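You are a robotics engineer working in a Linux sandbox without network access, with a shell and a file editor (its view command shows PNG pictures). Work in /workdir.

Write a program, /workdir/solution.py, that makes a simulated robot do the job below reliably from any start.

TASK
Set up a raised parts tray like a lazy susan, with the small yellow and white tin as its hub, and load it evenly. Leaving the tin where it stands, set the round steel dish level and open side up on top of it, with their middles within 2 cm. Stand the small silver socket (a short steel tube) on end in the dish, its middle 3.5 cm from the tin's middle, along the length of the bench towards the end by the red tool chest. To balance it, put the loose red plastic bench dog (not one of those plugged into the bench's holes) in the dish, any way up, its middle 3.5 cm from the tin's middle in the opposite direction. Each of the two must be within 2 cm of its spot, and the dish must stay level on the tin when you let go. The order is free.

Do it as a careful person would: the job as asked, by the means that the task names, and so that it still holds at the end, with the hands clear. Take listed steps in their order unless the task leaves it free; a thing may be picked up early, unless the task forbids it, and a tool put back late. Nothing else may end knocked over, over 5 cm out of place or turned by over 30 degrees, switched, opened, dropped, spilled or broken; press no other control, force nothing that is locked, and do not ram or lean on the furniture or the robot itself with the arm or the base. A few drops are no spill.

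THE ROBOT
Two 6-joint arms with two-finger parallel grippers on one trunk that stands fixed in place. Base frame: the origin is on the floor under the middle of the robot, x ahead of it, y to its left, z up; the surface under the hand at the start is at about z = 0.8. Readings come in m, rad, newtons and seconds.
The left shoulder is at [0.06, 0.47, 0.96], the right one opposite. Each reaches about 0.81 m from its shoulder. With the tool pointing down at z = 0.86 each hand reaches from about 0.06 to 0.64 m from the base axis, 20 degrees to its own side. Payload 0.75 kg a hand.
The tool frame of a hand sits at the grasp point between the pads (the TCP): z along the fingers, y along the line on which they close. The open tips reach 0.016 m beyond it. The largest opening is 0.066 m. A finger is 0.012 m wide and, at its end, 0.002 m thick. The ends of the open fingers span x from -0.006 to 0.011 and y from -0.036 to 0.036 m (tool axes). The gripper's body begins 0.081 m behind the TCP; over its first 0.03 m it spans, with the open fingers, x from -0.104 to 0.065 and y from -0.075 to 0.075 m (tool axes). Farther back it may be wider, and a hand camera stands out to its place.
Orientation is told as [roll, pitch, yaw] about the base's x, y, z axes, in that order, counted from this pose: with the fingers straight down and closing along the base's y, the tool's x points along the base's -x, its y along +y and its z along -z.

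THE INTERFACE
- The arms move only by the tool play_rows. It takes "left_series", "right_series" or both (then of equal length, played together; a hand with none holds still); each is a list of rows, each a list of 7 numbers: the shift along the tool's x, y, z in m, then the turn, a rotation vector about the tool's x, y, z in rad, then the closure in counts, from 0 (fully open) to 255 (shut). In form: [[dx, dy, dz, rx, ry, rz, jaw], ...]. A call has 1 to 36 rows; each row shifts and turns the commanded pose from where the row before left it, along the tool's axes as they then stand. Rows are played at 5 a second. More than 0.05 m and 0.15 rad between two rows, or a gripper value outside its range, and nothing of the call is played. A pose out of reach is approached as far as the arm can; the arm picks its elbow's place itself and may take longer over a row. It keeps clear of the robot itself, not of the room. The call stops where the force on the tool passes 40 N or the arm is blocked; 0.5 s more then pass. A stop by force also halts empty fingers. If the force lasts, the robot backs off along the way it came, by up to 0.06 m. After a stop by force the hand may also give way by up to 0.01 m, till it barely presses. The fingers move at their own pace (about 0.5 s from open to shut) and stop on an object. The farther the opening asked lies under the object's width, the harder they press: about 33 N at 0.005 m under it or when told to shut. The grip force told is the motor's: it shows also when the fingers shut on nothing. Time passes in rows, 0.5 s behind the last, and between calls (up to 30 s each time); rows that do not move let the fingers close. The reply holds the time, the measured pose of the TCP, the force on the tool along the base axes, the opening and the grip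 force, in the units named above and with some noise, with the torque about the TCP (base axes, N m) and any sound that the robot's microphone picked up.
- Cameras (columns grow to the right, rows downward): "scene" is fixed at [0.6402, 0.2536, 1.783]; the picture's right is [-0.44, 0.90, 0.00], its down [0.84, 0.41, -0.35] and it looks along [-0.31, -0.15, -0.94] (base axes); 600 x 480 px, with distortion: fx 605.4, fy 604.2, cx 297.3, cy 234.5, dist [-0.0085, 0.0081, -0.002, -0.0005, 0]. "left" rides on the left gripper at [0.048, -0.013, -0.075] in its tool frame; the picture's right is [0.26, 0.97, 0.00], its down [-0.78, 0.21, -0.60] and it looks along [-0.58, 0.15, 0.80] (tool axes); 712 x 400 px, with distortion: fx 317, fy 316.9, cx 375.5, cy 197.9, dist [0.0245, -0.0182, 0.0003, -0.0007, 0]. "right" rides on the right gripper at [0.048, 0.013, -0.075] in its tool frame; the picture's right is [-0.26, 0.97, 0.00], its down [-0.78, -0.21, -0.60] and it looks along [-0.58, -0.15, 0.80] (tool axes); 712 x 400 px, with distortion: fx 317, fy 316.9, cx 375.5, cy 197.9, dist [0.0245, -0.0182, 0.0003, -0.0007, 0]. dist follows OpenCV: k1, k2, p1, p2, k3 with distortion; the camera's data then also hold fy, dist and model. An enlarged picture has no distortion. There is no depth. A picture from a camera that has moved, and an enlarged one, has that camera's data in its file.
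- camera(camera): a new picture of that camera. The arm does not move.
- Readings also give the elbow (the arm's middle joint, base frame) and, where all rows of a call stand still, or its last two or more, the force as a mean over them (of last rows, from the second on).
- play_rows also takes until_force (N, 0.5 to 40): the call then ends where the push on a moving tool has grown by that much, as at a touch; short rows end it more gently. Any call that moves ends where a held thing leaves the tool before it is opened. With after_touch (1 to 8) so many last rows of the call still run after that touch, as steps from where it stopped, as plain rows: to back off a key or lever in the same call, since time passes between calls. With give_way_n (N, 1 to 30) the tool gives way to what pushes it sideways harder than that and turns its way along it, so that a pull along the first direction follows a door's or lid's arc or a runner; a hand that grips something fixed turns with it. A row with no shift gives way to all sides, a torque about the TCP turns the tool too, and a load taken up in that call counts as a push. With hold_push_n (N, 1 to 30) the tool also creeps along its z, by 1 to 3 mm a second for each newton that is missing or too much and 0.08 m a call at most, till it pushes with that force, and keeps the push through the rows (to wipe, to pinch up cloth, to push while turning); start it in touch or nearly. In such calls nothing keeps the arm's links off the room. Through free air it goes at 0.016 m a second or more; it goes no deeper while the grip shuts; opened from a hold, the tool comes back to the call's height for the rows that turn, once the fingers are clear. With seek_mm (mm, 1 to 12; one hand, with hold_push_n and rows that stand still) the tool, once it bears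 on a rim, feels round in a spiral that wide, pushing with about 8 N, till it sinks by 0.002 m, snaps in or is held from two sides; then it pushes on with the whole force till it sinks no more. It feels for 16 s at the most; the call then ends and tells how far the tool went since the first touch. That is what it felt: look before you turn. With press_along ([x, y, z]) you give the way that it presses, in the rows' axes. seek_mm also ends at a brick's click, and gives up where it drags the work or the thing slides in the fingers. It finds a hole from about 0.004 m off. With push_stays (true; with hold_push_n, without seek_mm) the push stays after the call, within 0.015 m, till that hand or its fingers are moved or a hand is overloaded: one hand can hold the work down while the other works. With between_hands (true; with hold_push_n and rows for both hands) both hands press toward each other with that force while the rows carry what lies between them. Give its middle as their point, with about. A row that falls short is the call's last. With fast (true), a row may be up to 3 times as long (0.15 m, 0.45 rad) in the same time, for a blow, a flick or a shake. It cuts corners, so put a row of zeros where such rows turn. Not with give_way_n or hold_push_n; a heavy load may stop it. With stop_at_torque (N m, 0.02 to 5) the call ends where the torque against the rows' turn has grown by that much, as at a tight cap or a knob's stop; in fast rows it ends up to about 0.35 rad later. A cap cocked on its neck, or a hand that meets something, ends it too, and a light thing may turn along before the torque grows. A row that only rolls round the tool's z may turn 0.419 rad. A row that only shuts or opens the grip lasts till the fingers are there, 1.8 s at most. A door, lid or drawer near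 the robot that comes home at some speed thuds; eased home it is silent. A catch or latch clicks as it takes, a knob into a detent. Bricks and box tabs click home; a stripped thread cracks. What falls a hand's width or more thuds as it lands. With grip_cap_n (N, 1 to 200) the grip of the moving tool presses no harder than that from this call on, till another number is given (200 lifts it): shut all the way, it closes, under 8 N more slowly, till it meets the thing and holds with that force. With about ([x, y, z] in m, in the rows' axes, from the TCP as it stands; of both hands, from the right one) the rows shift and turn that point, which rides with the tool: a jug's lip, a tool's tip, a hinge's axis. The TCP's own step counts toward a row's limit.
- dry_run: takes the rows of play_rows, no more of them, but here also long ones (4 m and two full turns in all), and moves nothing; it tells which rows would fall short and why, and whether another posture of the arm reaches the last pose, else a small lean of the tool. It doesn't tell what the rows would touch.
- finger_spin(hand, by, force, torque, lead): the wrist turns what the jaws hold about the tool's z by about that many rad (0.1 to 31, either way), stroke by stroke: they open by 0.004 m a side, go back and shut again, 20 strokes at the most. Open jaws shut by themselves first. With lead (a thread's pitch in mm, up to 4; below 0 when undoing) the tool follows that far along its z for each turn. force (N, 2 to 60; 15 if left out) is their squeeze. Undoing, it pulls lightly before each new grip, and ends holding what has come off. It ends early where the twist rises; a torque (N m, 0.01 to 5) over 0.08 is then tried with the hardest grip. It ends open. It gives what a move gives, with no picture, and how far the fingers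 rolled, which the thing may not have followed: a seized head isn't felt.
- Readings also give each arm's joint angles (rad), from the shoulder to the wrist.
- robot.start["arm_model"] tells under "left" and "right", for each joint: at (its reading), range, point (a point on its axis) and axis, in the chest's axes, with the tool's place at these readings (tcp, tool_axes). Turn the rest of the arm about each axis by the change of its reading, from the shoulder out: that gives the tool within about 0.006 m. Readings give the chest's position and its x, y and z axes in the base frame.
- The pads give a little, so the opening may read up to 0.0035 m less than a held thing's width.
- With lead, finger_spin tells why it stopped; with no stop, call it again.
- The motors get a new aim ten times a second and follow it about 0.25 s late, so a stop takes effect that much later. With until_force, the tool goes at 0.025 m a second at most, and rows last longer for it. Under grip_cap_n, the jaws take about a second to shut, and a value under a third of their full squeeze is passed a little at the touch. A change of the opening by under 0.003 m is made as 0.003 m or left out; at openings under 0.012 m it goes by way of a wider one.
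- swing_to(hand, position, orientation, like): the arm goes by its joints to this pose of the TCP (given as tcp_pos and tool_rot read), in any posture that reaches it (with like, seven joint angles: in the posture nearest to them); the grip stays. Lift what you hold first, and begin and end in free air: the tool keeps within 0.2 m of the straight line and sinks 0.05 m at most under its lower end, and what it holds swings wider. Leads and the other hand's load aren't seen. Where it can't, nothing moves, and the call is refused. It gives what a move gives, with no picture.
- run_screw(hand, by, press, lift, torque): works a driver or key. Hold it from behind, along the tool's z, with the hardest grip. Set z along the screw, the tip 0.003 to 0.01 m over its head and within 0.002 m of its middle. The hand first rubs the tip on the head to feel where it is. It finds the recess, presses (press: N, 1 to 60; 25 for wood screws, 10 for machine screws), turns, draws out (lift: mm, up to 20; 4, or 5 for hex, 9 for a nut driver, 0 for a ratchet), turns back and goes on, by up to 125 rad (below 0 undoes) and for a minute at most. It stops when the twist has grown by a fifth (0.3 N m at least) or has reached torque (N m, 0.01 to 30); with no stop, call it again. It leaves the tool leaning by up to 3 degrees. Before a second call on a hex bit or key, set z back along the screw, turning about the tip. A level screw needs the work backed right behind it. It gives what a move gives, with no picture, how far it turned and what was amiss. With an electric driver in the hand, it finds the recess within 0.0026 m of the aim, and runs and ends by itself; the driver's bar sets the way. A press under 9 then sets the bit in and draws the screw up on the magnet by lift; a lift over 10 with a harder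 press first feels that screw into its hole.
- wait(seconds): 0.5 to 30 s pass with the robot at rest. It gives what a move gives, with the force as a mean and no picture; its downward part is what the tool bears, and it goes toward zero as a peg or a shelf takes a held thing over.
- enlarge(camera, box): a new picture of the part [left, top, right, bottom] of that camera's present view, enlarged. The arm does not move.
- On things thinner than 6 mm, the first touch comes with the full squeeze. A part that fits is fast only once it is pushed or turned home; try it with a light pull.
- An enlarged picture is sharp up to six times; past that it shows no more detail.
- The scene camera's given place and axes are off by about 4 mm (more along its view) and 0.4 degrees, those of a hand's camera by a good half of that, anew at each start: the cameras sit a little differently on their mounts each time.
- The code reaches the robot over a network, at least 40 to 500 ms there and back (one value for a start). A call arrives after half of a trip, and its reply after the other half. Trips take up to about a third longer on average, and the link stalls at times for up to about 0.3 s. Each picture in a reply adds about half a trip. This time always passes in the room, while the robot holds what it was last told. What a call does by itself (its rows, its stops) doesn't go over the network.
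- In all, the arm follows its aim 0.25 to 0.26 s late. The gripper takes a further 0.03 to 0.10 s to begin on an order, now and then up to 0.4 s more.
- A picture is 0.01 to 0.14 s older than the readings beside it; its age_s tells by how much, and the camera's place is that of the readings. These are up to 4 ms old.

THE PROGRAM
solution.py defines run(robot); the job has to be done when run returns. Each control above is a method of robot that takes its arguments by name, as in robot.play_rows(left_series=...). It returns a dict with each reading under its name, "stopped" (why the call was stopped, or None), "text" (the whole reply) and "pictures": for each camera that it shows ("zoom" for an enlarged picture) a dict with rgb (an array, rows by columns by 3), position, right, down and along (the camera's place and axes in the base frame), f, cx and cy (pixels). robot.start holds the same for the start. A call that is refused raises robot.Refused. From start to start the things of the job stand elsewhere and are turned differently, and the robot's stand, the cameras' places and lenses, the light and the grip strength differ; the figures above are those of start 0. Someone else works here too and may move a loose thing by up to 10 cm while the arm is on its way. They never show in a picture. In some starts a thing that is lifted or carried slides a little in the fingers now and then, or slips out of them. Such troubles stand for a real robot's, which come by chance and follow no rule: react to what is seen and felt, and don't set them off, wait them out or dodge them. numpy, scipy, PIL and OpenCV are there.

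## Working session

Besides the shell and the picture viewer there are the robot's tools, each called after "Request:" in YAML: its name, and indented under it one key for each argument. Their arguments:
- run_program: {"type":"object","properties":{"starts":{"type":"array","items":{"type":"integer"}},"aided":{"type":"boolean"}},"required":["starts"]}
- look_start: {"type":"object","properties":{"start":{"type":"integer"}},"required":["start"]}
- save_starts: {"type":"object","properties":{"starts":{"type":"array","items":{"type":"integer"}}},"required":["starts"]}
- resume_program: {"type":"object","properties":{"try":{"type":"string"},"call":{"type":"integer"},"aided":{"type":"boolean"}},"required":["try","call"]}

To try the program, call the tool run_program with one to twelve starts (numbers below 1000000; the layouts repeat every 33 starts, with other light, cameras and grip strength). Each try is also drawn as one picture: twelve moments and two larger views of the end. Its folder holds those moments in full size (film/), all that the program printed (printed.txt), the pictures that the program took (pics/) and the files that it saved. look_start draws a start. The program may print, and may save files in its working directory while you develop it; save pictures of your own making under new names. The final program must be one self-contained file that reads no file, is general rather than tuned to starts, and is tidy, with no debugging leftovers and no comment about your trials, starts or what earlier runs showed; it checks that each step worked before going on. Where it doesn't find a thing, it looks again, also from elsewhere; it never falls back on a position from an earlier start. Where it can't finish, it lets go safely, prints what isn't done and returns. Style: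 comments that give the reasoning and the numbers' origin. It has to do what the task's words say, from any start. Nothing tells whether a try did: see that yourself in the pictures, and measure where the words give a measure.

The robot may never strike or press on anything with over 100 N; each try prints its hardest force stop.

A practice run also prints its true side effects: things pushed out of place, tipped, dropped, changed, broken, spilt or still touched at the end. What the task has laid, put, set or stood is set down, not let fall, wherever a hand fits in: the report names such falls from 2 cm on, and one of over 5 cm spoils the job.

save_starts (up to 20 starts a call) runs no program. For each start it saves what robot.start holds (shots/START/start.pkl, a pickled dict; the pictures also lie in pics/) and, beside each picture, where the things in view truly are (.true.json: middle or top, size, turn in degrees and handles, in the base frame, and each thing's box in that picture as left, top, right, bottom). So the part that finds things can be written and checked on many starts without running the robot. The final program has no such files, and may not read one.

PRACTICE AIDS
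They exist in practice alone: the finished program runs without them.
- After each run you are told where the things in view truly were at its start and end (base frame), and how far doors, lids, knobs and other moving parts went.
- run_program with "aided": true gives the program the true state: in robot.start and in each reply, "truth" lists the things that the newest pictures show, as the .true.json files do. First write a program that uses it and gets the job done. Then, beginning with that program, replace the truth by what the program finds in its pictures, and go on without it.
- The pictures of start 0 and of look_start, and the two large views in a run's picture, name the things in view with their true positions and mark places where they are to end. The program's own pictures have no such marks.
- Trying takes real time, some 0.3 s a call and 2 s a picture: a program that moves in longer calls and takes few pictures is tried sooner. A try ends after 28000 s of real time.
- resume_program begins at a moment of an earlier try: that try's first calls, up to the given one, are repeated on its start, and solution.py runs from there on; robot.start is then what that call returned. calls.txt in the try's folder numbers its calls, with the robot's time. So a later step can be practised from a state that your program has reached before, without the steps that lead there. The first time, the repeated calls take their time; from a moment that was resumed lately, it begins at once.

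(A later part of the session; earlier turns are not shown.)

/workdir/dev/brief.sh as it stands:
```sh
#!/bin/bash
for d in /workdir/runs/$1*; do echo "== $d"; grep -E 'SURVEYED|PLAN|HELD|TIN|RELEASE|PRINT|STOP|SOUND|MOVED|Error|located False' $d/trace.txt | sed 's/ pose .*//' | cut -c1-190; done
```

```bash
cd /workdir && dev/brief.sh 011
```

```text
== /workdir/runs/011_start0
[  4.5 c15 p13] SURVEYED dish 0.62 [0.1 0.4 0. ] tin 0.69 [0. 0. 0.] socket 0.88 [ 0.7 -0.7  0. ] dog 0.99 [ 0.4 -0.9  0.5]
[  4.5 c15 p13] PLAN dish left cost 0.90 spot [403.7  73.2 872. ] tilt 20 width 0.002
[ 41.3 c29 p19]   HELD dish [-0.2 59.7 33.1] lean 4 width 2.4 | true [ 0.3 60.6 31.8] err [-0.5 -0.9  1.2] tilt 2 foot 0.813
[ 47.8 c32 p21]   HELD dish [-1.2 60.2 34.6] lean 1 width 2.4 | true [-1.4 59.8 36.1] err [ 0.2  0.4 -1.5] tilt 2 foot 0.912
[ 53.7 c35 p23]   HELD dish [-2.  60.7 36.5] lean 1 width 2.4 | true [-1.8 60.7 37. ] err [-0.2 -0.1 -0.5] tilt 2 foot 0.912
[ 71.4 c46 p24] RELEASE dish foot over support -0.6
[ 81.2 c53 p27] SURVEYED tin 0.69 [0. 0. 0.] dish 0.58 [-0.1  0.6  0. ] socket 0.87 [ 0.8 -0.7  0. ] dog 0.99 [ 0.4 -0.9  0.5]
[ 98.6 c58 p28] TIN moved [ 1.3 -4.   0. ] fit 0.68 err [ 1.3 -4.   0. ]
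[ 98.6 c58 p28] PLAN socket right cost 2.61 spot [405.  104.1 886. ] tilt 30 width 0.018
[127.0 c71 p33]   HELD socket [2.3 0.  8.1] lean 0 width 16.0 | true [ 4.1 -0.7  9.3] err [-1.8  0.7 -1.2] tilt 1 foot 0.822
[130.9 c73 p34]   HELD socket [2.3 0.  8.1] lean 0 width 16.0 | true [ 3.3 -1.2 10.1] err [-1.   1.2 -2. ] tilt 2 foot 0.93
[135.5 c75 p35]   HELD socket [2.3 0.  8.1] lean 0 width 16.0 | true [ 3.8 -0.6  9.9] err [-1.5  0.7 -1.8] tilt 2 foot 0.906
[150.8 c86 p36] RELEASE socket foot over support 0.9
[165.8 c94 p39] SURVEYED tin 0.68 [ 1.3 -4.   0. ] dish 0.58 [-0.2 -0.1  0. ] socket 0.60 [0.  0.1 0. ] dog 0.99 [ 0.4 -0.9  0.5]
[165.8 c94 p39] PLAN dog right cost 1.46 spot [405.   34.1 886. ] tilt 20 width 0.027
[194.4 c107 p44]   HELD dog [ 7.3 -0.5 16.2] lean 1 width 27.0 | true [ 7.4  1.4 14.4] err [-0.1 -1.9  1.8] tilt 0 foot 0.822
[198.1 c109 p45]   HELD dog [ 6.8 -0.6 16.8] lean 2 width 27.0 | true [ 7.5  0.9 15.5] err [-0.7 -1.5  1.3] tilt 1 foot 0.86
[204.2 c111 p46]   HELD dog [ 7.  -0.5 16.5] lean 0 width 27.0 | true [ 8.5 -0.6 14.8] err [-1.5  0.2  1.7] tilt 2 foot 0.913
[218.9 c121 p47] RELEASE dog foot over support -1.4
[316.6 c160 p66] SURVEYED tin 0.68 [ 1.3 -4.   0. ] dish 0.56 [-0.3 -0.4  0. ] socket 0.62 [0.  0.1 0. ] dog 0.73 [-0.8  0.7  0.5]
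[316.6 c160 p66] PRINT The dish is on the tin, with the socket and the dog at their spots.
== /workdir/runs/011_start1
[  4.6 c13 p11] SURVEYED dish 0.53 [-0.5 -2.3  0. ] tin 0.62 [0. 0. 0.] socket 0.81 [-1.1  0.2  0. ] dog 0.98 [-0.3  0.3  0.5]
[  4.6 c13 p11] PLAN dog right cost 0.75 spot [ 400. -160.  800.] tilt 0 width 0.027
[ 33.6 c26 p16]   HELD dog [ 3.  -0.2 16. ] lean 0 width 27.0 | true [ 4.1  0.2 14.5] err [-1.1 -0.4  1.5] tilt 0 foot 0.824
[ 35.8 c28 p17]   HELD dog [ 2.4 -0.4 16.7] lean 0 width 27.0 | true [ 3.3  0.4 14.7] err [-0.9 -0.9  2.1] tilt 0 foot 0.836
[ 39.7 c30 p18]   HELD dog [ 2.6 -0.6 16.3] lean 0 width 27.0 | true [ 3.2 -0.6 14.2] err [-0.6  0.   2. ] tilt 1 foot 0.826
[ 52.6 c41 p19] RELEASE dog foot over support -2.0
[ 64.9 c50 p23] SURVEYED dish 0.53 [-0.6 -2.3  0. ] tin 0.63 [0.1 0.2 0. ] socket 0.81 [-1.2  0.5  0. ] dog 0.98 [-0.2  1.3 -0.5]
[ 64.9 c50 p23] PLAN dish left cost 0.91 spot [335.8  88.4 872. ] tilt 20 width 0.002
[ 88.5 c64 p29]   HELD dish [  3.5 -61.8  37.9] lean 2 width 3.7 | true [  2.3 -60.4  37.2] err [ 1.1 -1.4  0.7] tilt 1 foot 0.816
[ 94.0 c67 p31]   HELD dish [  3.2 -61.   36.3] lean 2 width 3.7 | true [  3.7 -59.9  35.4] err [-0.5 -1.1  0.9] tilt 1 foot 0.903
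[ 99.4 c70 p33]   HELD dish [  3.7 -60.9  35.3] lean 1 width 3.7 | true [  3.9 -61.8  36.8] err [-0.2  0.9 -1.5] tilt 1 foot 0.918
[112.0 c79 p34] RELEASE dish foot over support 1.0
[122.3 c86 p37] SURVEYED tin 0.63 [0.1 0.2 0. ] dish 0.51 [-0.2 -0.3  0. ] socket 0.81 [-1.2  0.5  0. ] dog 0.98 [-0.2  1.4 -0.5]
[136.3 c91 p38] TIN moved [ 0.2 -8.3  0. ] fit 0.67 err [ 0.3 -8.1  0. ]
[136.3 c91 p38] PLAN socket left cost 1.33 spot [336.  115.2 886. ] tilt 20 width 0.018
[158.8 c104 p43]   HELD socket [ 4.3 -0.   6.7] lean 0 width 17.4 | true [4.  0.9 7.1] err [ 0.3 -0.9 -0.5] tilt 0 foot 0.822
[161.8 c106 p44]   HELD socket [ 4.3 -0.   6.7] lean 0 width 17.4 | true [4.1 0.4 6.4] err [ 0.1 -0.4  0.3] tilt 0 foot 0.898
[166.0 c108 p45]   HELD socket [ 4.3 -0.   6.7] lean 0 width 17.4 | true [ 4.6 -0.3  6.7] err [-0.3  0.3  0. ] tilt 0 foot 0.909
[177.6 c118 p46] RELEASE socket foot over support -1.0
[261.2 c159 p67] SURVEYED tin 0.67 [ 0.3 -8.1  0. ] dish 0.50 [-0.6  0.9  0. ] socket 0.76 [252.3 146.8 -91. ] dog 0.98 [-0.1  1.1 -0.5]
[261.2 c159 p67] PLAN socket left cost 4.10 spot [336.  115.2 886. ] tilt 45 width 0.018
[296.6 c179 p72]   HELD socket [ 7.1 -0.  14.3] lean 90 width 16.3 | true [-134.  -267.1   51.3] err [141.1 267.1 -37. ] tilt 0 foot 0.886
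[300.9 c181 p73]   HELD socket [ 7.1 -0.  14.3] lean 51 width 16.6 | true [-122.1  -54.1  -20.3] err [129.2  54.1  34.5] tilt 0 foot 0.886
[306.9 c182 p73] MOVED steel parts dish [0.34, 0.083, 0.893] -> [0.318, 0.04, 0.893] tilt 1 since pic 73
[306.9 c182 p73] MOVED small wax polish tin [0.339, 0.086, 0.836] -> [0.321, 0.057, 0.836] tilt 1 since pic 73
[306.9 c183 p74]   HELD socket [ 7.1 -0.  14.3] lean 0 width 16.3 | true [-50.3  22.5 -13.1] err [ 57.4 -22.5  27.4] tilt 0 foot 0.886
[313.2 c188 p75] RELEASE socket foot over support 18.6
[315.2 c189 p75] MOVED steel parts dish [0.318, 0.037, 0.896] -> [0.32, 0.035, 0.893] tilt 0 since pic 75
[398.5 c229 p96] SURVEYED tin 0.67 [18.3 25.9  0. ] dish 0.49 [-0.6  1.1  0. ] socket 0.67 [ 37.7  59.2 -91. ] dog 0.98 [-0.2  1.2 -0.5]
[398.5 c229 p96] PLAN dish left cost 0.85 spot [336.   80.2 872. ] tilt 20 width 0.002
[422.0 c240 p100] MOVED steel parts dish [0.32, 0.035, 0.893] -> [0.314, 0.041, 0.894] tilt 2 since pic 100
[422.0 c240 p100] MOVED thirteen millimetre socket [0.315, 0.055, 0.9] -> [0.31, 0.064, 0.901] tilt 2 since pic 100
[423.2 c241 p100] MOVED thirteen millimetre socket [0.31, 0.064, 0.901] -> [0.31, 0.067, 0.917] tilt 1 since pic 100
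[423.2 c243 p102]   HELD dish [ 10.  -60.6  32.5] lean 2 width 2.2 | true [ 10.  -61.3  35.1] err [ 0.1  0.7 -2.6] tilt 1 foot 0.887
[426.6 c244 p102] MOVED thirteen millimetre socket [0.31, 0.067, 0.918] -> [0.311, 0.068, 0.945] tilt 1 since pic 102
[426.6 c246 p104]   HELD dish [ 10.9 -60.6  32.1] lean 3 width 2.2 | true [ 10.4 -61.   35. ] err [ 0.4  0.4 -2.9] tilt 2 foot 0.915
[430.6 c247 p104] MOVED thirteen millimetre socket [0.311, 0.068, 0.946] -> [0.333, 0.101, 0.939] tilt 2 since pic 104
[430.6 c247 p104] SOUND heard: thud
[430.6 c249 p106]   HELD dish [ 11.1 -60.6  31.6] lean 1 width 2.2 | true [  9.7 -60.6  35.3] err [ 1.4  0.  -3.7] tilt 2 foot 0.907
[434.5 c250 p106] MOVED thirteen millimetre socket [0.333, 0.101, 0.939] -> [0.337, 0.099, 0.912] tilt 3 since pic 106
[437.2 c253 p107] MOVED thirteen millimetre socket [0.336, 0.1, 0.91] -> [0.336, 0.1, 0.906] tilt 3 since pic 107
[443.0 c258 p107] RELEASE dish foot over support 0.1
[445.2 c259 p107] MOVED thirteen millimetre socket [0.337, 0.101, 0.899] -> [0.334, 0.098, 0.9] tilt 0 since pic 107
[526.1 c299 p128] SURVEYED tin 0.67 [20.3 23.9  0. ] dish 0.51 [-0.5  0.   0. ] socket 0.76 [ 30.3  61.8 -91. ] dog 0.97 [-0.1  1.2 -0.5]
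[540.4 c304 p129] TIN moved [-19.9 -24.4   0. ] fit 0.54 err [ 0.4 -0.4  0. ]
[540.4 c304 p129] PLAN dish left cost 0.85 spot [316.2  55.8 872. ] tilt 20 width 0.002
[562.3 c316 p133] MOVED thirteen millimetre socket [0.335, 0.099, 0.9] -> [0.332, 0.099, 0.908] tilt 2 since pic 133
[562.3 c318 p135]   HELD dish [  5.2 -60.1  41.5] lean 4 width 2.2 | true [  3.8 -59.8  45.7] err [ 1.4 -0.3 -4.2] tilt 1 foot 0.879
[565.8 c319 p135] MOVED thirteen millimetre socket [0.332, 0.099, 0.909] -> [0.333, 0.099, 0.945] tilt 1 since pic 135
[565.8 c321 p137]   HELD dish [  5. -60.  42.] lean 4 width 2.2 | true [  3.8 -60.3  45.5] err [ 1.2  0.3 -3.5] tilt 1 foot 0.915
[569.6 c322 p137] MOVED thirteen millimetre socket [0.333, 0.099, 0.946] -> [0.314, 0.073, 0.937] tilt 3 since pic 137
[569.6 c324 p139]   HELD dish [  4.9 -59.9  41.9] lean 0 width 2.2 | true [  4.4 -60.3  46.6] err [ 0.5  0.4 -4.7] tilt 3 foot 0.905
[573.6 c325 p139] MOVED thirteen millimetre socket [0.314, 0.073, 0.937] -> [0.314, 0.073, 0.91] tilt 3 since pic 139
[577.5 c329 p140] MOVED thirteen millimetre socket [0.314, 0.074, 0.913] -> [0.313, 0.074, 0.908] tilt 3 since pic 140
[583.4 c334 p140] RELEASE dish foot over support 4.4
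[585.5 c335 p140] MOVED steel parts dish [0.318, 0.052, 0.896] -> [0.317, 0.049, 0.893] tilt 0 since pic 140
[670.3 c375 p161] SURVEYED tin 0.54 [ 0.4 -0.4  0. ] dish 0.50 [-0.4  0.6  0. ] socket 0.75 [ 83.6 179.8 -91. ] dog 0.97 [-0.3  1.3 -0.5]
[685.8 c380 p162] TIN moved [-0.7  0.5  0. ] fit 0.57 err [-0.3  0.1  0. ]
[685.8 c380 p162] PLAN socket left cost 4.47 spot [315.5  91.3 886. ] tilt 45 width 0.018
[709.3 c393 p167]   HELD socket [ 1.6 -0.  12.4] lean 90 width 16.6 | true [-189.   -23.2  102.1] err [190.6  23.2 -89.7] tilt 0 foot 0.886
[712.7 c395 p168]   HELD socket [ 1.6 -0.  12.4] lean 65 width 16.6 | true [-151.7   26.7   15.3] err [153.3 -26.7  -2.9] tilt 0 foot 0.886
[719.0 c396 p168] MOVED steel parts dish [0.317, 0.049, 0.893] -> [0.334, 0.01, 0.893] tilt 2 since pic 168
[719.0 c396 p168] MOVED small wax polish tin [0.319, 0.054, 0.836] -> [0.333, 0.043, 0.836] tilt 0 since pic 168
[719.0 c397 p169]   HELD socket [ 1.6 -0.  12.4] lean 1 width 16.6 | true [-33.5  59.6   0.2] err [ 35.1 -59.6  12.2] tilt 2 foot 0.886
[725.4 c402 p170] RELEASE socket foot over support 12.5
[727.5 c403 p170] MOVED steel parts dish [0.336, 0.007, 0.897] -> [0.341, -0.005, 0.893] tilt 0 since pic 170
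[727.5 c403 p170] MOVED small wax polish tin [0.336, 0.037, 0.836] -> [0.343, 0.028, 0.836] tilt 0 since pic 170
[727.5 c403 p170] MOVED thirteen millimetre socket [0.335, 0.022, 0.903] -> [0.341, 0.012, 0.9] tilt 0 since pic 170
[727.5 c403 p170] SOUND heard: thud
[813.5 c445 p193] SURVEYED tin 0.57 [-24.3  26.1   0. ] dish 0.48 [0.3 1.1 0. ] socket 0.67 [ 25.2 135.2 -91. ] dog 0.97 [-0.1  1.4 -0.5]
[813.5 c445 p193] PLAN dish left cost 0.86 spot [315.5  56.3 872. ] tilt 20 width 0.002
[837.7 c457 p197] MOVED thirteen millimetre socket [0.341, 0.014, 0.9] -> [0.339, 0.015, 0.916] tilt 1 since pic 197
[837.7 c458 p198]  look left located False
[837.7 c459 p199]   HELD dish [ 4.4 60.8 33.9] lean 2 width 3.7 | true [ 5.8 61.4 32.9] err [-1.4 -0.6  1.1] tilt 1 foot 0.888
[842.2 c460 p199] MOVED thirteen millimetre socket [0.339, 0.015, 0.917] -> [0.338, 0.015, 0.943] tilt 1 since pic 199
[842.2 c462 p201]   HELD dish [ 5.8 62.1 36.8] lean 2 width 3.7 | true [ 6.9 62.6 34.7] err [-1.1 -0.5  2.1] tilt 1 foot 0.915
[846.4 c463 p201] MOVED thirteen millimetre socket [0.338, 0.014, 0.945] -> [0.317, 0.073, 0.945] tilt 1 since pic 201
[846.4 c464 p202]  look left located False
[846.4 c465 p203]   HELD dish [ 7.7 61.8 35.3] lean 1 width 3.7 | true [ 7.5 62.  36. ] err [ 0.2 -0.2 -0.7] tilt 1 foot 0.915
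[851.5 c466 p203] MOVED thirteen millimetre socket [0.317, 0.073, 0.945] -> [0.319, 0.074, 0.914] tilt 3 since pic 203
[851.5 c467 p204]  look left located False
[854.3 c468 p204] MOVED thirteen millimetre socket [0.319, 0.074, 0.914] -> [0.32, 0.072, 0.91] tilt 3 since pic 204
[862.2 c475 p204] RELEASE dish foot over support -2.0
[943.2 c516 p225] SURVEYED tin 0.57 [-24.3  26.1   0. ] dish 0.49 [0.2 0.2 0. ] socket 0.64 [ 49.4  80.7 -91. ] dog 0.97 [-0.3  1.4 -0.5]
[959.0 c521 p226] TIN moved [ 23.  -26.8   0. ] fit 0.60 err [-1.3 -0.7  0. ]
[959.0 c521 p226] PLAN dish left cost 0.85 spot [338.5  29.6 872. ] tilt 20 width 0.002
[979.3 c532 p230] MOVED steel parts dish [0.32, 0.053, 0.893] -> [0.315, 0.057, 0.893] tilt 3 since pic 230
[979.3 c532 p230] MOVED thirteen millimetre socket [0.319, 0.07, 0.9] -> [0.315, 0.075, 0.899] tilt 3 since pic 230
[980.5 c533 p230] MOVED thirteen millimetre socket [0.315, 0.075, 0.899] -> [0.315, 0.076, 0.915] tilt 2 since pic 230
[980.5 c535 p232]   HELD dish [  8.6 -60.7  30.7] lean 2 width 3.3 | true [  7.9 -61.5  34.4] err [ 0.7  0.8 -3.7] tilt 2 foot 0.884
[984.0 c536 p232] MOVED thirteen millimetre socket [0.315, 0.076, 0.916] -> [0.315, 0.076, 0.944] tilt 2 since pic 232
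[984.0 c538 p234]   HELD dish [  8.2 -61.1  31.7] lean 3 width 3.3 | true [  8.9 -61.5  33.9] err [-0.7  0.4 -2.2] tilt 2 foot 0.913
[988.0 c539 p234] MOVED thirteen millimetre socket [0.315, 0.076, 0.944] -> [0.34, 0.045, 0.941] tilt 3 since pic 234
[988.0 c541 p236]   HELD dish [  9.3 -60.3  29.5] lean 1 width 3.3 | true [  8.1 -61.3  34.9] err [ 1.1  0.9 -5.4] tilt 3 foot 0.91
[991.8 c542 p236] MOVED thirteen millimetre socket [0.34, 0.045, 0.941] -> [0.342, 0.043, 0.911] tilt 3 since pic 236
[999.2 c549 p237] RELEASE dish foot over support 5.8
[1001.4 c550 p237] MOVED steel parts dish [0.342, 0.025, 0.896] -> [0.343, 0.022, 0.893] tilt 0 since pic 237
[1084.5 c590 p258] SURVEYED tin 0.60 [-2.3 -1.7  0. ] dish 0.50 [-0.3  0.4  0. ] socket 0.67 [  24.5  105.  -102. ] dog 0.97 [-0.2  1.4 -0.5]
[1100.5 c595 p259] TIN moved [2.5 1.1 0. ] fit 0.62 err [ 0.2 -0.5  0. ]
[1100.5 c595 p259] PLAN socket left cost 5.98 spot [341.   65.7 886. ] tilt 52 width 0.018
[1124.1 c608 p264]   HELD socket [4.  0.1 9.4] lean 90 width 16.6 | true [-122.7   48.1   40.2] err [126.7 -48.  -30.7] tilt 3 foot 0.896
[1126.1 c610 p265]   HELD socket [4.  0.1 9.4] lean 90 width 16.6 | true [-115.    48.3   46.1] err [119.  -48.2 -36.7] tilt 3 foot 0.896
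[1133.2 c611 p265] MOVED steel parts dish [0.343, 0.022, 0.893] -> [0.359, -0.012, 0.894] tilt 1 since pic 265
[1133.2 c611 p265] MOVED small wax polish tin [0.344, 0.029, 0.836] -> [0.36, -0.003, 0.836] tilt 0 since pic 265
[1133.2 c612 p266]   HELD socket [4.  0.1 9.4] lean 1 width 16.6 | true [-20.9  29.   13.4] err [ 25.  -28.9  -4. ] tilt 2 foot 0.885
[1135.0 c613 p266] MOVED steel parts dish [0.359, -0.012, 0.894] -> [0.359, -0.016, 0.895] tilt 3 since pic 266
[1139.2 c617 p267] RELEASE socket foot over support 21.1
[1141.3 c618 p267] MOVED steel parts dish [0.359, -0.018, 0.896] -> [0.361, -0.022, 0.893] tilt 0 since pic 267
[1141.3 c618 p267] MOVED thirteen millimetre socket [0.346, 0.031, 0.899] -> [0.347, 0.027, 0.9] tilt 0 since pic 267
[1222.2 c658 p288] SURVEYED tin 0.62 [-17.8  39.5   0. ] dish 0.48 [0.7 1.4 0. ] socket 0.41 [-0.6  1.1  0. ] dog 0.87 [-0.2  1.4 -0.5]
[1222.2 c658 p288] PLAN socket right cost 2.04 spot [ 320. -220.  800.] tilt 10 width 0.018
[1244.2 c670 p292]  look right located False
[1252.2 c676 p293]   HELD socket [ 3.2 -0.   7.9] lean 0 width 17.4 | true [ 1.6 -0.5  7.7] err [1.6 0.5 0.3] tilt 0 foot 0.909
[1255.5 c678 p294]   HELD socket [ 3.2 -0.   7.9] lean 0 width 17.4 | true [2.1 0.  7. ] err [ 1.1 -0.   0.9] tilt 1 foot 0.953
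[1259.6 c680 p295]   HELD socket [ 3.2 -0.   7.9] lean 0 width 17.4 | true [2.3 0.8 8.2] err [ 0.9 -0.8 -0.3] tilt 0 foot 0.824
[1271.8 c691 p296] RELEASE socket foot over support -1.9
[1355.7 c733 p317] SURVEYED tin 0.62 [-17.8  39.5   0. ] dish 0.49 [0.5 1.5 0. ] socket 0.68 [0.8 0.2 0. ] dog 0.88 [-0.2  1.5 -0.5]
[1355.7 c733 p317] PLAN dish right cost 0.87 spot [341.   30.7 872. ] tilt 20 width 0.002
< truncated lines 143-382 >
...ELD dog [ 2.6 -0.2  3.2] lean 1 width 27.1 | true [ 3.7 -1.4  1. ] err [-1.1  1.2  2.2] tilt 180 foot 0.822
[1435.0 c797 p350]   HELD dog [ 2.5 -0.2  3.7] lean 1 width 27.1 | true [ 4.4 -0.8  1. ] err [-1.8  0.5  2.6] tilt 180 foot 0.857
[1440.1 c799 p351]   HELD dog [3.2 0.1 2.5] lean 2 width 27.1 | true [3.9 0.3 2.7] err [-0.6 -0.2 -0.2] tilt 179 foot 0.909
[1450.6 c808 p352] RELEASE dog foot over support 0.8
[1532.6 c854 p378] SURVEYED tin 0.58 [ 0.8 11.3  0. ] dish 0.51 [0.8 0.6 0. ] socket 0.49 [ 1.6  8.  -5. ] dog 0.72 [-99.6 236.  -88.3]
[1532.6 c854 p378] PLAN dog left cost 2.16 spot [352.9  -4.6 886. ] tilt 30 width 0.027
[1552.4 c857 p379] PRINT Setback: the dog is not where it was.
[1634.2 c902 p405] SURVEYED tin 0.58 [ 0.8 11.3  0. ] dish 0.51 [0.8 0.4 0. ] socket 0.49 [ 1.6  7.9 -5. ] dog 0.69 [-0.3  0.5  0.5]
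[1634.2 c902 p405] PRINT Setback: no hand can get at the socket.
[1721.5 c944 p431] SURVEYED tin 0.58 [ 0.8 11.3  0. ] dish 0.51 [0.8 0.4 0. ] socket 0.49 [ 1.4  8.  -5. ] dog 0.72 [-99.1 234.5 -88.3]
[1721.5 c944 p431] PLAN dog left cost 1.72 spot [352.9  -4.6 886. ] tilt 15 width 0.027
[1739.5 c947 p432] PRINT Setback: the dog is not where it was.
[1739.5 c947 p432] PRINT Not done: the socket and the dog.
== /workdir/runs/011_start5
[  5.2 c14 p12] SURVEYED dish 0.65 [0.2 1.  0. ] tin 0.68 [0. 0. 0.] socket 0.94 [ 0.6 -0.9  0. ] dog 0.96 [ 0.  -0.9  0.5]
[  5.2 c14 p12] PLAN dish right cost 0.91 spot [ 355.6 -105.8  872. ] tilt 20 width 0.002
[ 29.4 c25 p16] MOVED steel parts dish [0.443, 0.061, 0.821] -> [0.444, 0.057, 0.822] tilt 2 since pic 16
[ 30.9 c28 p18]   HELD dish [  7.3 -61.3  34.9] lean 1 width 3.3 | true [  8.1 -61.4  33.4] err [-0.8  0.1  1.5] tilt 1 foot 0.812
[ 35.1 c31 p20]   HELD dish [  8.2 -60.9  33.2] lean 2 width 3.3 | true [  8.7 -59.7  35.3] err [-0.5 -1.2 -2.1] tilt 1 foot 0.907
[ 39.9 c33 p21]  look right located False
[ 39.9 c34 p22]   HELD dish [  5.2 -60.3  33.3] lean 1 width 3.3 | true [  4.4 -59.7  34.5] err [ 0.8 -0.6 -1.2] tilt 1 foot 0.914
[ 44.8 c36 p23]  look right located False
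[ 54.0 c43 p23] RELEASE dish foot over support 1.2
[ 62.5 c50 p26] SURVEYED tin 0.68 [0. 0. 0.] dish 0.58 [0.1 0.3 0. ] socket 0.94 [ 0.6 -0.9  0. ] dog 0.96 [ 0.1 -0.9  0.5]
[ 76.9 c55 p27] TIN moved [ 1.5 -1.5  0. ] fit 0.72 err [ 1.5 -1.5  0. ]
[ 76.9 c55 p27] PLAN socket right cost 0.51 spot [357.  -72.3 886. ] tilt 0 width 0.018
[ 90.4 c60 p28] MOVED thirteen millimetre socket [0.515, -0.279, 0.814] -> [0.486, -0.229, 0.814] tilt 0 since pic 28
[ 90.4 c61 p29] MOVED thirteen millimetre socket [0.486, -0.229, 0.814] -> [0.481, -0.22, 0.814] tilt 4 since pic 28
[ 90.4 c61 p29] PRINT Setback: the socket is not where it was.
[ 93.3 c62 p29] MOVED thirteen millimetre socket [0.481, -0.22, 0.814] -> [0.465, -0.195, 0.814] tilt 0 since pic 29
[100.2 c76 p41] SURVEYED tin 0.72 [ 1.5 -1.5  0. ] dish 0.57 [0.1 0.3 0. ] socket 1.00 [0.8 0.1 0. ] dog 0.96 [ 0.1 -0.9  0.5]
[100.2 c76 p41] PLAN socket right cost 0.72 spot [357.  -72.3 886. ] tilt 10 width 0.018
[126.9 c89 p46]   HELD socket [2.7 0.  6.6] lean 0 width 18.1 | true [ 3.  -0.   6.9] err [-0.3  0.  -0.3] tilt 0 foot 0.822
[129.6 c91 p47]   HELD socket [2.7 0.  6.6] lean 0 width 18.1 | true [2.9 0.1 6.7] err [-0.2 -0.1 -0.1] tilt 1 foot 0.933
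[133.4 c93 p48]   HELD socket [2.7 0.  6.6] lean 0 width 18.1 | true [3.5 0.9 7.2] err [-0.8 -0.9 -0.6] tilt 0 foot 0.908
[145.9 c105 p49] RELEASE socket foot over support -2.6
[155.0 c112 p52] SURVEYED tin 0.72 [ 1.5 -2.5  0. ] dish 0.57 [0.1 0.2 0. ] socket 0.56 [-0.1  0.5  0. ] dog 0.96 [ 0.1 -0.8  0.5]
[155.0 c112 p52] PLAN dog right cost 0.70 spot [ 357.  -142.3  886. ] tilt 0 width 0.027
[182.5 c125 p57]   HELD dog [ 2.7 -0.1 15.4] lean 0 width 27.0 | true [ 1.4 -0.3 14.9] err [1.3 0.1 0.5] tilt 0 foot 0.821
[185.6 c127 p58]   HELD dog [ 2.6 -0.3 15.7] lean 1 width 27.0 | true [ 2.  -0.1 15.1] err [ 0.6 -0.2  0.6] tilt 0 foot 0.856
[190.3 c129 p59]   HELD dog [ 3.  -0.  15.1] lean 0 width 27.0 | true [ 3.4 -0.4 15.5] err [-0.4  0.4 -0.4] tilt 0 foot 0.912
[201.6 c139 p60] RELEASE dog foot over support -0.0
[284.3 c177 p78] SURVEYED tin 0.72 [ 1.5 -2.5  0. ] dish 0.53 [0.4 0.3 0. ] socket 0.59 [-0.4  0.6  0. ] dog 0.78 [-15.1  53.5  -6.5]
[284.3 c177 p78] PLAN dog right cost 1.17 spot [ 357.  -142.3  886. ] tilt 0 width 0.044
[300.9 c187 p82]  look right located False
[305.6 c190 p83]   HELD dog [0.3 1.7 0.3] lean 57 width 24.4 | true [ 8.3 -0.6  3.9] err [-8.   2.3 -3.7] tilt 0 foot 0.909
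[307.5 c192 p84]   HELD dog [ 1.   0.3 -0.7] lean 58 width 24.4 | true [9.2 0.2 5.1] err [-8.1  0.1 -5.8] tilt 0 foot 0.92
[315.5 c194 p85]  look right located False
[315.5 c194 p85]   HELD dog [ 0.6 -0.1  0.6] lean 87 width 24.4 | true [9.9 1.6 3.3] err [-9.3 -1.6 -2.7] tilt 32 foot 0.893
[317.6 c196 p86]  look right located False
[324.8 c202 p86] RELEASE dog foot over support 5.8
[327.2 c203 p86] MOVED bench dog [0.354, -0.138, 0.907] -> [0.344, -0.12, 0.908] tilt 90 since pic 86
[412.1 c240 p104] SURVEYED tin 0.72 [ 1.5 -2.5  0. ] dish 0.54 [ 0.5 -0.4  0. ] socket 0.59 [-0.3  1.2  0. ] dog 0.76 [-1.7  1.8 -4.3]
[412.1 c240 p104] PLAN dog right cost 0.64 spot [ 357.  -142.3  886. ] tilt nan width 0.027
[428.2 c250 p108]  look right located False
[432.9 c253 p109]  look right located False
[432.9 c253 p109]   HELD dog [17.1 -0.3  2.4] lean 90 width 27.0 | true [18.1  0.4  1.9] err [-1.  -0.8  0.4] tilt 90 foot 0.909
[436.2 c255 p110]   HELD dog [17.2 -0.4  2.3] lean 90 width 27.0 | true [17.  -0.6  1.8] err [0.2 0.1 0.5] tilt 90 foot 0.939
[439.0 c257 p111]  look right located False
[439.0 c257 p111]   HELD dog [17.  -0.3  2.6] lean 89 width 27.0 | true [16.4  0.5  4.2] err [ 0.6 -0.8 -1.7] tilt 89 foot 0.908
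[441.2 c259 p112]  look right located False
[449.4 c266 p112] RELEASE dog foot over support 0.6
[530.7 c304 p130] SURVEYED tin 0.72 [ 1.5 -2.5  0. ] dish 0.53 [-0.4 -0.5  0. ] socket 0.56 [0.3 0.9 0. ] dog 0.76 [-5.6 26.9 -4.3]
[530.7 c304 p130] PLAN dog right cost 0.73 spot [ 357.  -142.3  886. ] tilt nan width 0.027
[547.0 c314 p134]  look right located False
[551.4 c317 p135]  look right located False
[551.4 c317 p135]   HELD dog [16.6 -0.3  2.7] lean 89 width 27.0 | true [16.5  0.3  1.9] err [ 0.1 -0.6  0.8] tilt 90 foot 0.908
[553.5 c319 p136]   HELD dog [19.4 -0.6 27.7] lean 62 width 27.4 | true [18.2 -1.1 31.7] err [ 1.2  0.5 -4. ] tilt 61 foot 0.894
[555.9 c321 p137]   HELD dog [17.8 -1.3 32. ] lean 61 width 27.4 | true [19.  -1.2 31. ] err [-1.2 -0.   1. ] tilt 63 foot 0.894
[567.0 c331 p138] RELEASE dog foot over support -0.7
[648.2 c369 p156] SURVEYED tin 0.72 [ 1.5 -2.5  0. ] dish 0.53 [-0.3 -0.2  0. ] socket 0.55 [0.4 0.2 0. ] dog 0.71 [-15.7  48.3  -3.5]
[648.2 c369 p156] PLAN dog right cost 1.24 spot [ 357.  -142.3  886. ] tilt 0 width 0.044
[656.5 c372 p157] PRINT Setback: the dog is not where it was.
[734.9 c408 p175] SURVEYED tin 0.72 [ 1.5 -2.5  0. ] dish 0.53 [-0.3 -0.3  0. ] socket 0.54 [0.4 0.1 0. ] dog 0.71 [-15.2  46.   -3.5]
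[734.9 c408 p175] PLAN dog right cost 1.64 spot [ 357.  -142.3  886. ] tilt 0 width 0.044
[760.3 c420 p179] MOVED bench dog [0.354, -0.146, 0.903] -> [0.358, -0.146, 0.903] tilt 60 since pic 179
[761.5 c422 p180]   HELD dog [-3.1 -0.4 27.9] lean 22 width 27.4 | true [-5.8 -0.2 19.6] err [ 2.7 -0.3  8.3] tilt 60 foot 0.896
[763.7 c424 p181]   HELD dog [-4.  -0.6 28.4] lean 24 width 27.4 | true [-6.3 -0.9 19.3] err [2.3 0.3 9.1] tilt 60 foot 0.926
[767.0 c426 p182]   HELD dog [-4.3 -0.5 28.3] lean 1 width 27.4 | true [-6.3 -0.7 20.4] err [2.  0.2 7.9] tilt 36 foot 0.905
[780.0 c438 p183] RELEASE dog foot over support -6.8
[781.9 c439 p183] MOVED bench dog [0.358, -0.149, 0.907] -> [0.353, -0.137, 0.903] tilt 60 since pic 183
[865.5 c476 p201] SURVEYED tin 0.72 [ 1.5 -2.5  0. ] dish 0.53 [-0.3 -0.1  0. ] socket 0.57 [0.3 0.2 0. ] dog 0.78 [-2.4  4.1  0.7]
[865.5 c476 p201] PRINT The dish is on the tin, with the socket and the dog at their spots.
== /workdir/runs/011_start7
[  4.2 c15 p13] SURVEYED dish 0.65 [-0.2 -1.1  0. ] tin 0.64 [0. 0. 0.] socket 0.87 [-0.8  0.8  0. ] dog 0.97 [-1.9 -8.7  0.5]
[  4.2 c15 p13] PLAN socket right cost 0.60 spot [ 520. -140.  800.] tilt 10 width 0.018
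[ 34.9 c29 p18]   HELD socket [ 4.5 -0.   8.2] lean 0 width 17.7 | true [ 4.5 -0.7  8.2] err [0.1 0.7 0. ] tilt 1 foot 0.822
[ 36.6 c31 p19]   HELD socket [ 4.5 -0.   8.2] lean 0 width 17.7 | true [ 3.9 -1.   8.1] err [0.7 1.  0.2] tilt 1 foot 0.832
[ 40.5 c33 p20]   HELD socket [ 4.5 -0.   8.2] lean 0 width 17.7 | true [ 4.2 -0.4  8.2] err [0.3 0.3 0. ] tilt 0 foot 0.825
[ 51.3 c43 p21] RELEASE socket foot over support -1.2
[ 63.8 c52 p25] SURVEYED dish 0.66 [-0.2 -1.1  0. ] tin 0.63 [-0.  -0.2  0. ] socket 0.88 [-0.5  0.9  0. ] dog 0.97 [-1.8 -8.7  0.5]
[ 63.8 c52 p25] PLAN dog right cost 0.76 spot [ 420. -160.  800.] tilt 10 width 0.027
[ 88.6 c65 p30]   HELD dog [ 4.7 -0.2 14.3] lean 0 width 27.0 | true [ 5.1 -0.1 12.8] err [-0.5 -0.1  1.5] tilt 0 foot 0.823
[ 90.6 c67 p31]   HELD dog [ 4.7  0.  14.1] lean 1 width 27.0 | true [ 5.5 -0.3 12. ] err [-0.8  0.3  2.1] tilt 0 foot 0.835
[ 93.8 c69 p32]   HELD dog [ 4.5  0.  14.2] lean 0 width 27.0 | true [ 5.7  0.  12. ] err [-1.2 -0.   2.2] tilt 1 foot 0.824
[105.2 c79 p33] RELEASE dog foot over support -1.8
[117.5 c88 p37] SURVEYED dish 0.66 [-0.2 -1.1  0. ] tin 0.63 [ 0. -0.  0.] socket 0.88 [-0.5  0.9  0. ] dog 0.97 [ -1.9 -11.2  -0.5]
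[117.5 c88 p37] PLAN dish left cost 0.89 spot [418.4  27.7 872. ] tilt 20 width 0.002
[140.2 c102 p43]   HELD dish [ 2.7 60.6 36.7] lean 1 width 2.5 | true [ 3.5 61.3 36.1] err [-0.8 -0.7  0.5] tilt 1 foot 0.812
[144.8 c105 p45]   HELD dish [ 3.2 60.7 36.8] lean 2 width 2.5 | true [ 3.4 61.3 36.6] err [-0.2 -0.6  0.1] tilt 1 foot 0.9
[150.1 c108 p47]   HELD dish [ 4.8 60.7 40.9] lean 1 width 2.5 | true [ 4.  59.6 43.4] err [ 0.8  1.1 -2.5] tilt 0 foot 0.91
[163.2 c118 p48] RELEASE dish foot over support 0.1
[172.3 c125 p51] SURVEYED tin 0.63 [0. 1. 0.] dish 0.63 [-0.2 -0.5  0. ] socket 0.88 [-0.5  0.9  0. ] dog 0.95 [ -1.9 -11.1  -0.5]
[187.5 c130 p52] TIN moved [ 0.8 -4.   0. ] fit 0.64 err [ 0.8 -3.   0. ]
[187.5 c130 p52] PLAN socket right cost 1.80 spot [419.2  58.7 886. ] tilt 28 width 0.018
[209.7 c143 p57]   HELD socket [ 4.4 -0.   7.1] lean 0 width 18.3 | true [ 3.5 -0.7  6.3] err [0.9 0.7 0.8] tilt 1 foot 0.822
[213.1 c145 p58]   HELD socket [ 4.4 -0.   7.1] lean 0 width 18.3 | true [ 2.2 -0.8  6.3] err [2.2 0.8 0.8] tilt 1 foot 0.941
[216.8 c147 p59]  look right located False
[216.8 c147 p59]   HELD socket [ 4.4 -0.   7.1] lean 0 width 18.3 | true [ 2.4 -0.6  7.2] err [ 2.1  0.6 -0.1] tilt 1 foot 0.906
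[220.8 c151 p60]  look right located False
[230.2 c159 p60] RELEASE socket foot over support -1.6
[313.7 c201 p82] SURVEYED tin 0.64 [ 0.8 -3.   0. ] dish 0.63 [-0.1 -0.4  0. ] socket 0.76 [219.  246.3 -91. ] dog 0.96 [ 0.2  0.4 -0.5]
[313.7 c201 p82] PLAN socket left cost 5.13 spot [419.2  58.7 886. ] tilt 52 width 0.018
[351.1 c220 p86] PRINT Setback: the fingers have not closed on the socket.
[438.5 c262 p108] SURVEYED tin 0.64 [ 0.8 -3.   0. ] dish 0.63 [-0.1 -0.4  0. ] socket 0.72 [218.7 245.8 -91. ] dog 0.96 [ -1.9 -11.1  -0.5]
[438.5 c262 p108] PLAN socket left cost 5.60 spot [419.2  58.7 886. ] tilt 52 width 0.018
[476.9 c281 p112] PRINT Setback: the fingers have not closed on the socket.
[560.9 c323 p134] SURVEYED tin 0.64 [ 0.8 -3.   0. ] dish 0.63 [-0.1 -0.4  0. ] socket 0.41 [1.6 1.3 0. ] dog 0.96 [ 0.1  0.4 -0.5]
[560.9 c323 p134] PLAN dog right cost 1.26 spot [419.2 -11.3 886. ] tilt 20 width 0.027
[585.8 c336 p139]   HELD dog [ 7.2 -0.3 17.3] lean 2 width 27.0 | true [ 8.9  0.  15.4] err [-1.7 -0.3  2. ] tilt 0 foot 0.821
[588.3 c338 p140]   HELD dog [ 6.7 -0.2 18.4] lean 3 width 27.0 | true [ 7.9 -0.4 15.4] err [-1.1  0.2  2.9] tilt 1 foot 0.843
[593.3 c340 p141]   HELD dog [ 6.8 -0.2 18.2] lean 0 width 27.0 | true [ 9.2 -0.3 16.2] err [-2.3  0.2  2. ] tilt 3 foot 0.909
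[605.5 c351 p142] RELEASE dog foot over support -1.7
[686.9 c398 p169] SURVEYED tin 0.64 [ 0.8 -3.   0. ] dish 0.59 [-0.  -0.4  0. ] socket 0.47 [-11.4 -94.6  -5. ] dog 0.72 [0.3 0.8 0.5]
[686.9 c398 p169] PRINT Setback: no hand can get at the socket.
[769.9 c441 p196] SURVEYED tin 0.64 [ 0.8 -3.   0. ] dish 0.58 [ 0.1 -0.5  0. ] socket 0.47 [-11.4 -94.6  -5. ] dog 0.73 [0.4 0.8 0.5]
[769.9 c441 p196] PRINT Setback: no hand can get at the socket.
[854.7 c484 p223] SURVEYED tin 0.64 [ 0.8 -3.   0. ] dish 0.58 [ 0.1 -0.5  0. ] socket 0.73 [212.2 243.6 -91. ] dog 0.72 [0.4 0.8 0.5]
[854.7 c484 p223] PLAN socket left cost 6.36 spot [419.2  58.7 886. ] tilt 52 width 0.018
[899.6 c503 p227] PRINT Setback: the fingers have not closed on the socket.
[987.6 c550 p254] SURVEYED tin 0.64 [ 0.8 -3.   0. ] dish 0.58 [ 0.1 -0.5  0. ] socket 0.72 [201.3 244.1 -91. ] dog 0.74 [-108.8   79.3  -85.5]
[987.6 c550 p254] PLAN socket left cost 6.32 spot [419.2  58.7 886. ] tilt 52 width 0.018
[1029.6 c568 p258] PRINT Setback: the fingers have not closed on the socket.
[1113.5 c614 p285] SURVEYED tin 0.64 [ 0.8 -3.   0. ] dish 0.58 [ 0.1 -0.5  0. ] socket 0.47 [-11.4 -94.6  -5. ] dog 0.83 [-115.5   63.6  -92.5]
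[1113.5 c614 p285] PLAN socket right cost 4.57 spot [419.2  58.7 886. ] tilt 45 width 0.018
[1133.2 c617 p286] PRINT Setback: the socket is not where it was.
[1213.5 c662 p313] SURVEYED tin 0.64 [ 0.8 -3.   0. ] dish 0.58 [ 0.1 -0.5  0. ] socket 0.47 [-11.4 -94.6  -5. ] dog 0.73 [0.4 0.9 0.5]
[1213.5 c662 p313] PRINT Setback: no hand can get at the socket.
[1296.6 c705 p340] SURVEYED tin 0.64 [ 0.8 -3.   0. ] dish 0.58 [ 0.1 -0.5  0. ] socket 0.47 [-11.4 -94.6  -5. ] dog 0.72 [0.4 0.9 0.5]
[1296.6 c705 p340] PRINT Setback: no hand can get at the socket.
[1383.7 c748 p367] SURVEYED tin 0.64 [ 0.8 -3.   0. ] dish 0.58 [ 0.1 -0.5  0. ] socket 0.47 [-11.4 -94.6  -5. ] dog 0.72 [0.4 0.7 0.5]
[1383.7 c748 p367] PRINT Setback: no hand can get at the socket.
[1467.3 c791 p394] SURVEYED tin 0.64 [ 0.8 -3.   0. ] dish 0.58 [ 0.1 -0.5  0. ] socket 0.47 [-11.4 -94.6  -5. ] dog 0.73 [0.3 0.8 0.5]
[1467.3 c791 p394] PRINT Setback: no hand can get at the socket.
[1551.0 c834 p421] SURVEYED tin 0.64 [ 0.8 -3.   0. ] dish 0.58 [ 0.1 -0.5  0. ] socket 0.47 [-11.4 -94.6  -5. ] dog 0.73 [0.4 0.8 0.5]
[1551.0 c834 p421] PRINT Setback: no hand can get at the socket.
[1637.7 c877 p448] SURVEYED tin 0.64 [ 0.8 -3.   0. ] dish 0.58 [-0.1 -0.2  0. ] socket 0.47 [-11.4 -94.6  -5. ] dog 0.73 [0.4 0.8 0.5]
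[1637.7 c877 p448] PRINT Setback: no hand can get at the socket.
[1721.5 c920 p475] SURVEYED tin 0.64 [ 0.8 -3.   0. ] dish 0.58 [-0.  -0.4  0. ] socket 0.47 [-11.4 -94.6  -5. ] dog 0.72 [0.4 0.7 0.5]
[1721.5 c920 p475] PRINT Setback: no hand can get at the socket.
[1807.6 c963 p502] SURVEYED tin 0.64 [ 0.8 -3.   0. ] dish 0.58 [ 0.1 -0.5  0. ] socket 0.47 [-11.4 -94.6  -5. ] dog 0.72 [0.4 0.8 0.5]
[1807.6 c963 p502] PRINT Setback: no hand can get at the socket.
[1807.6 c963 p502] PRINT Not done: the socket.
```

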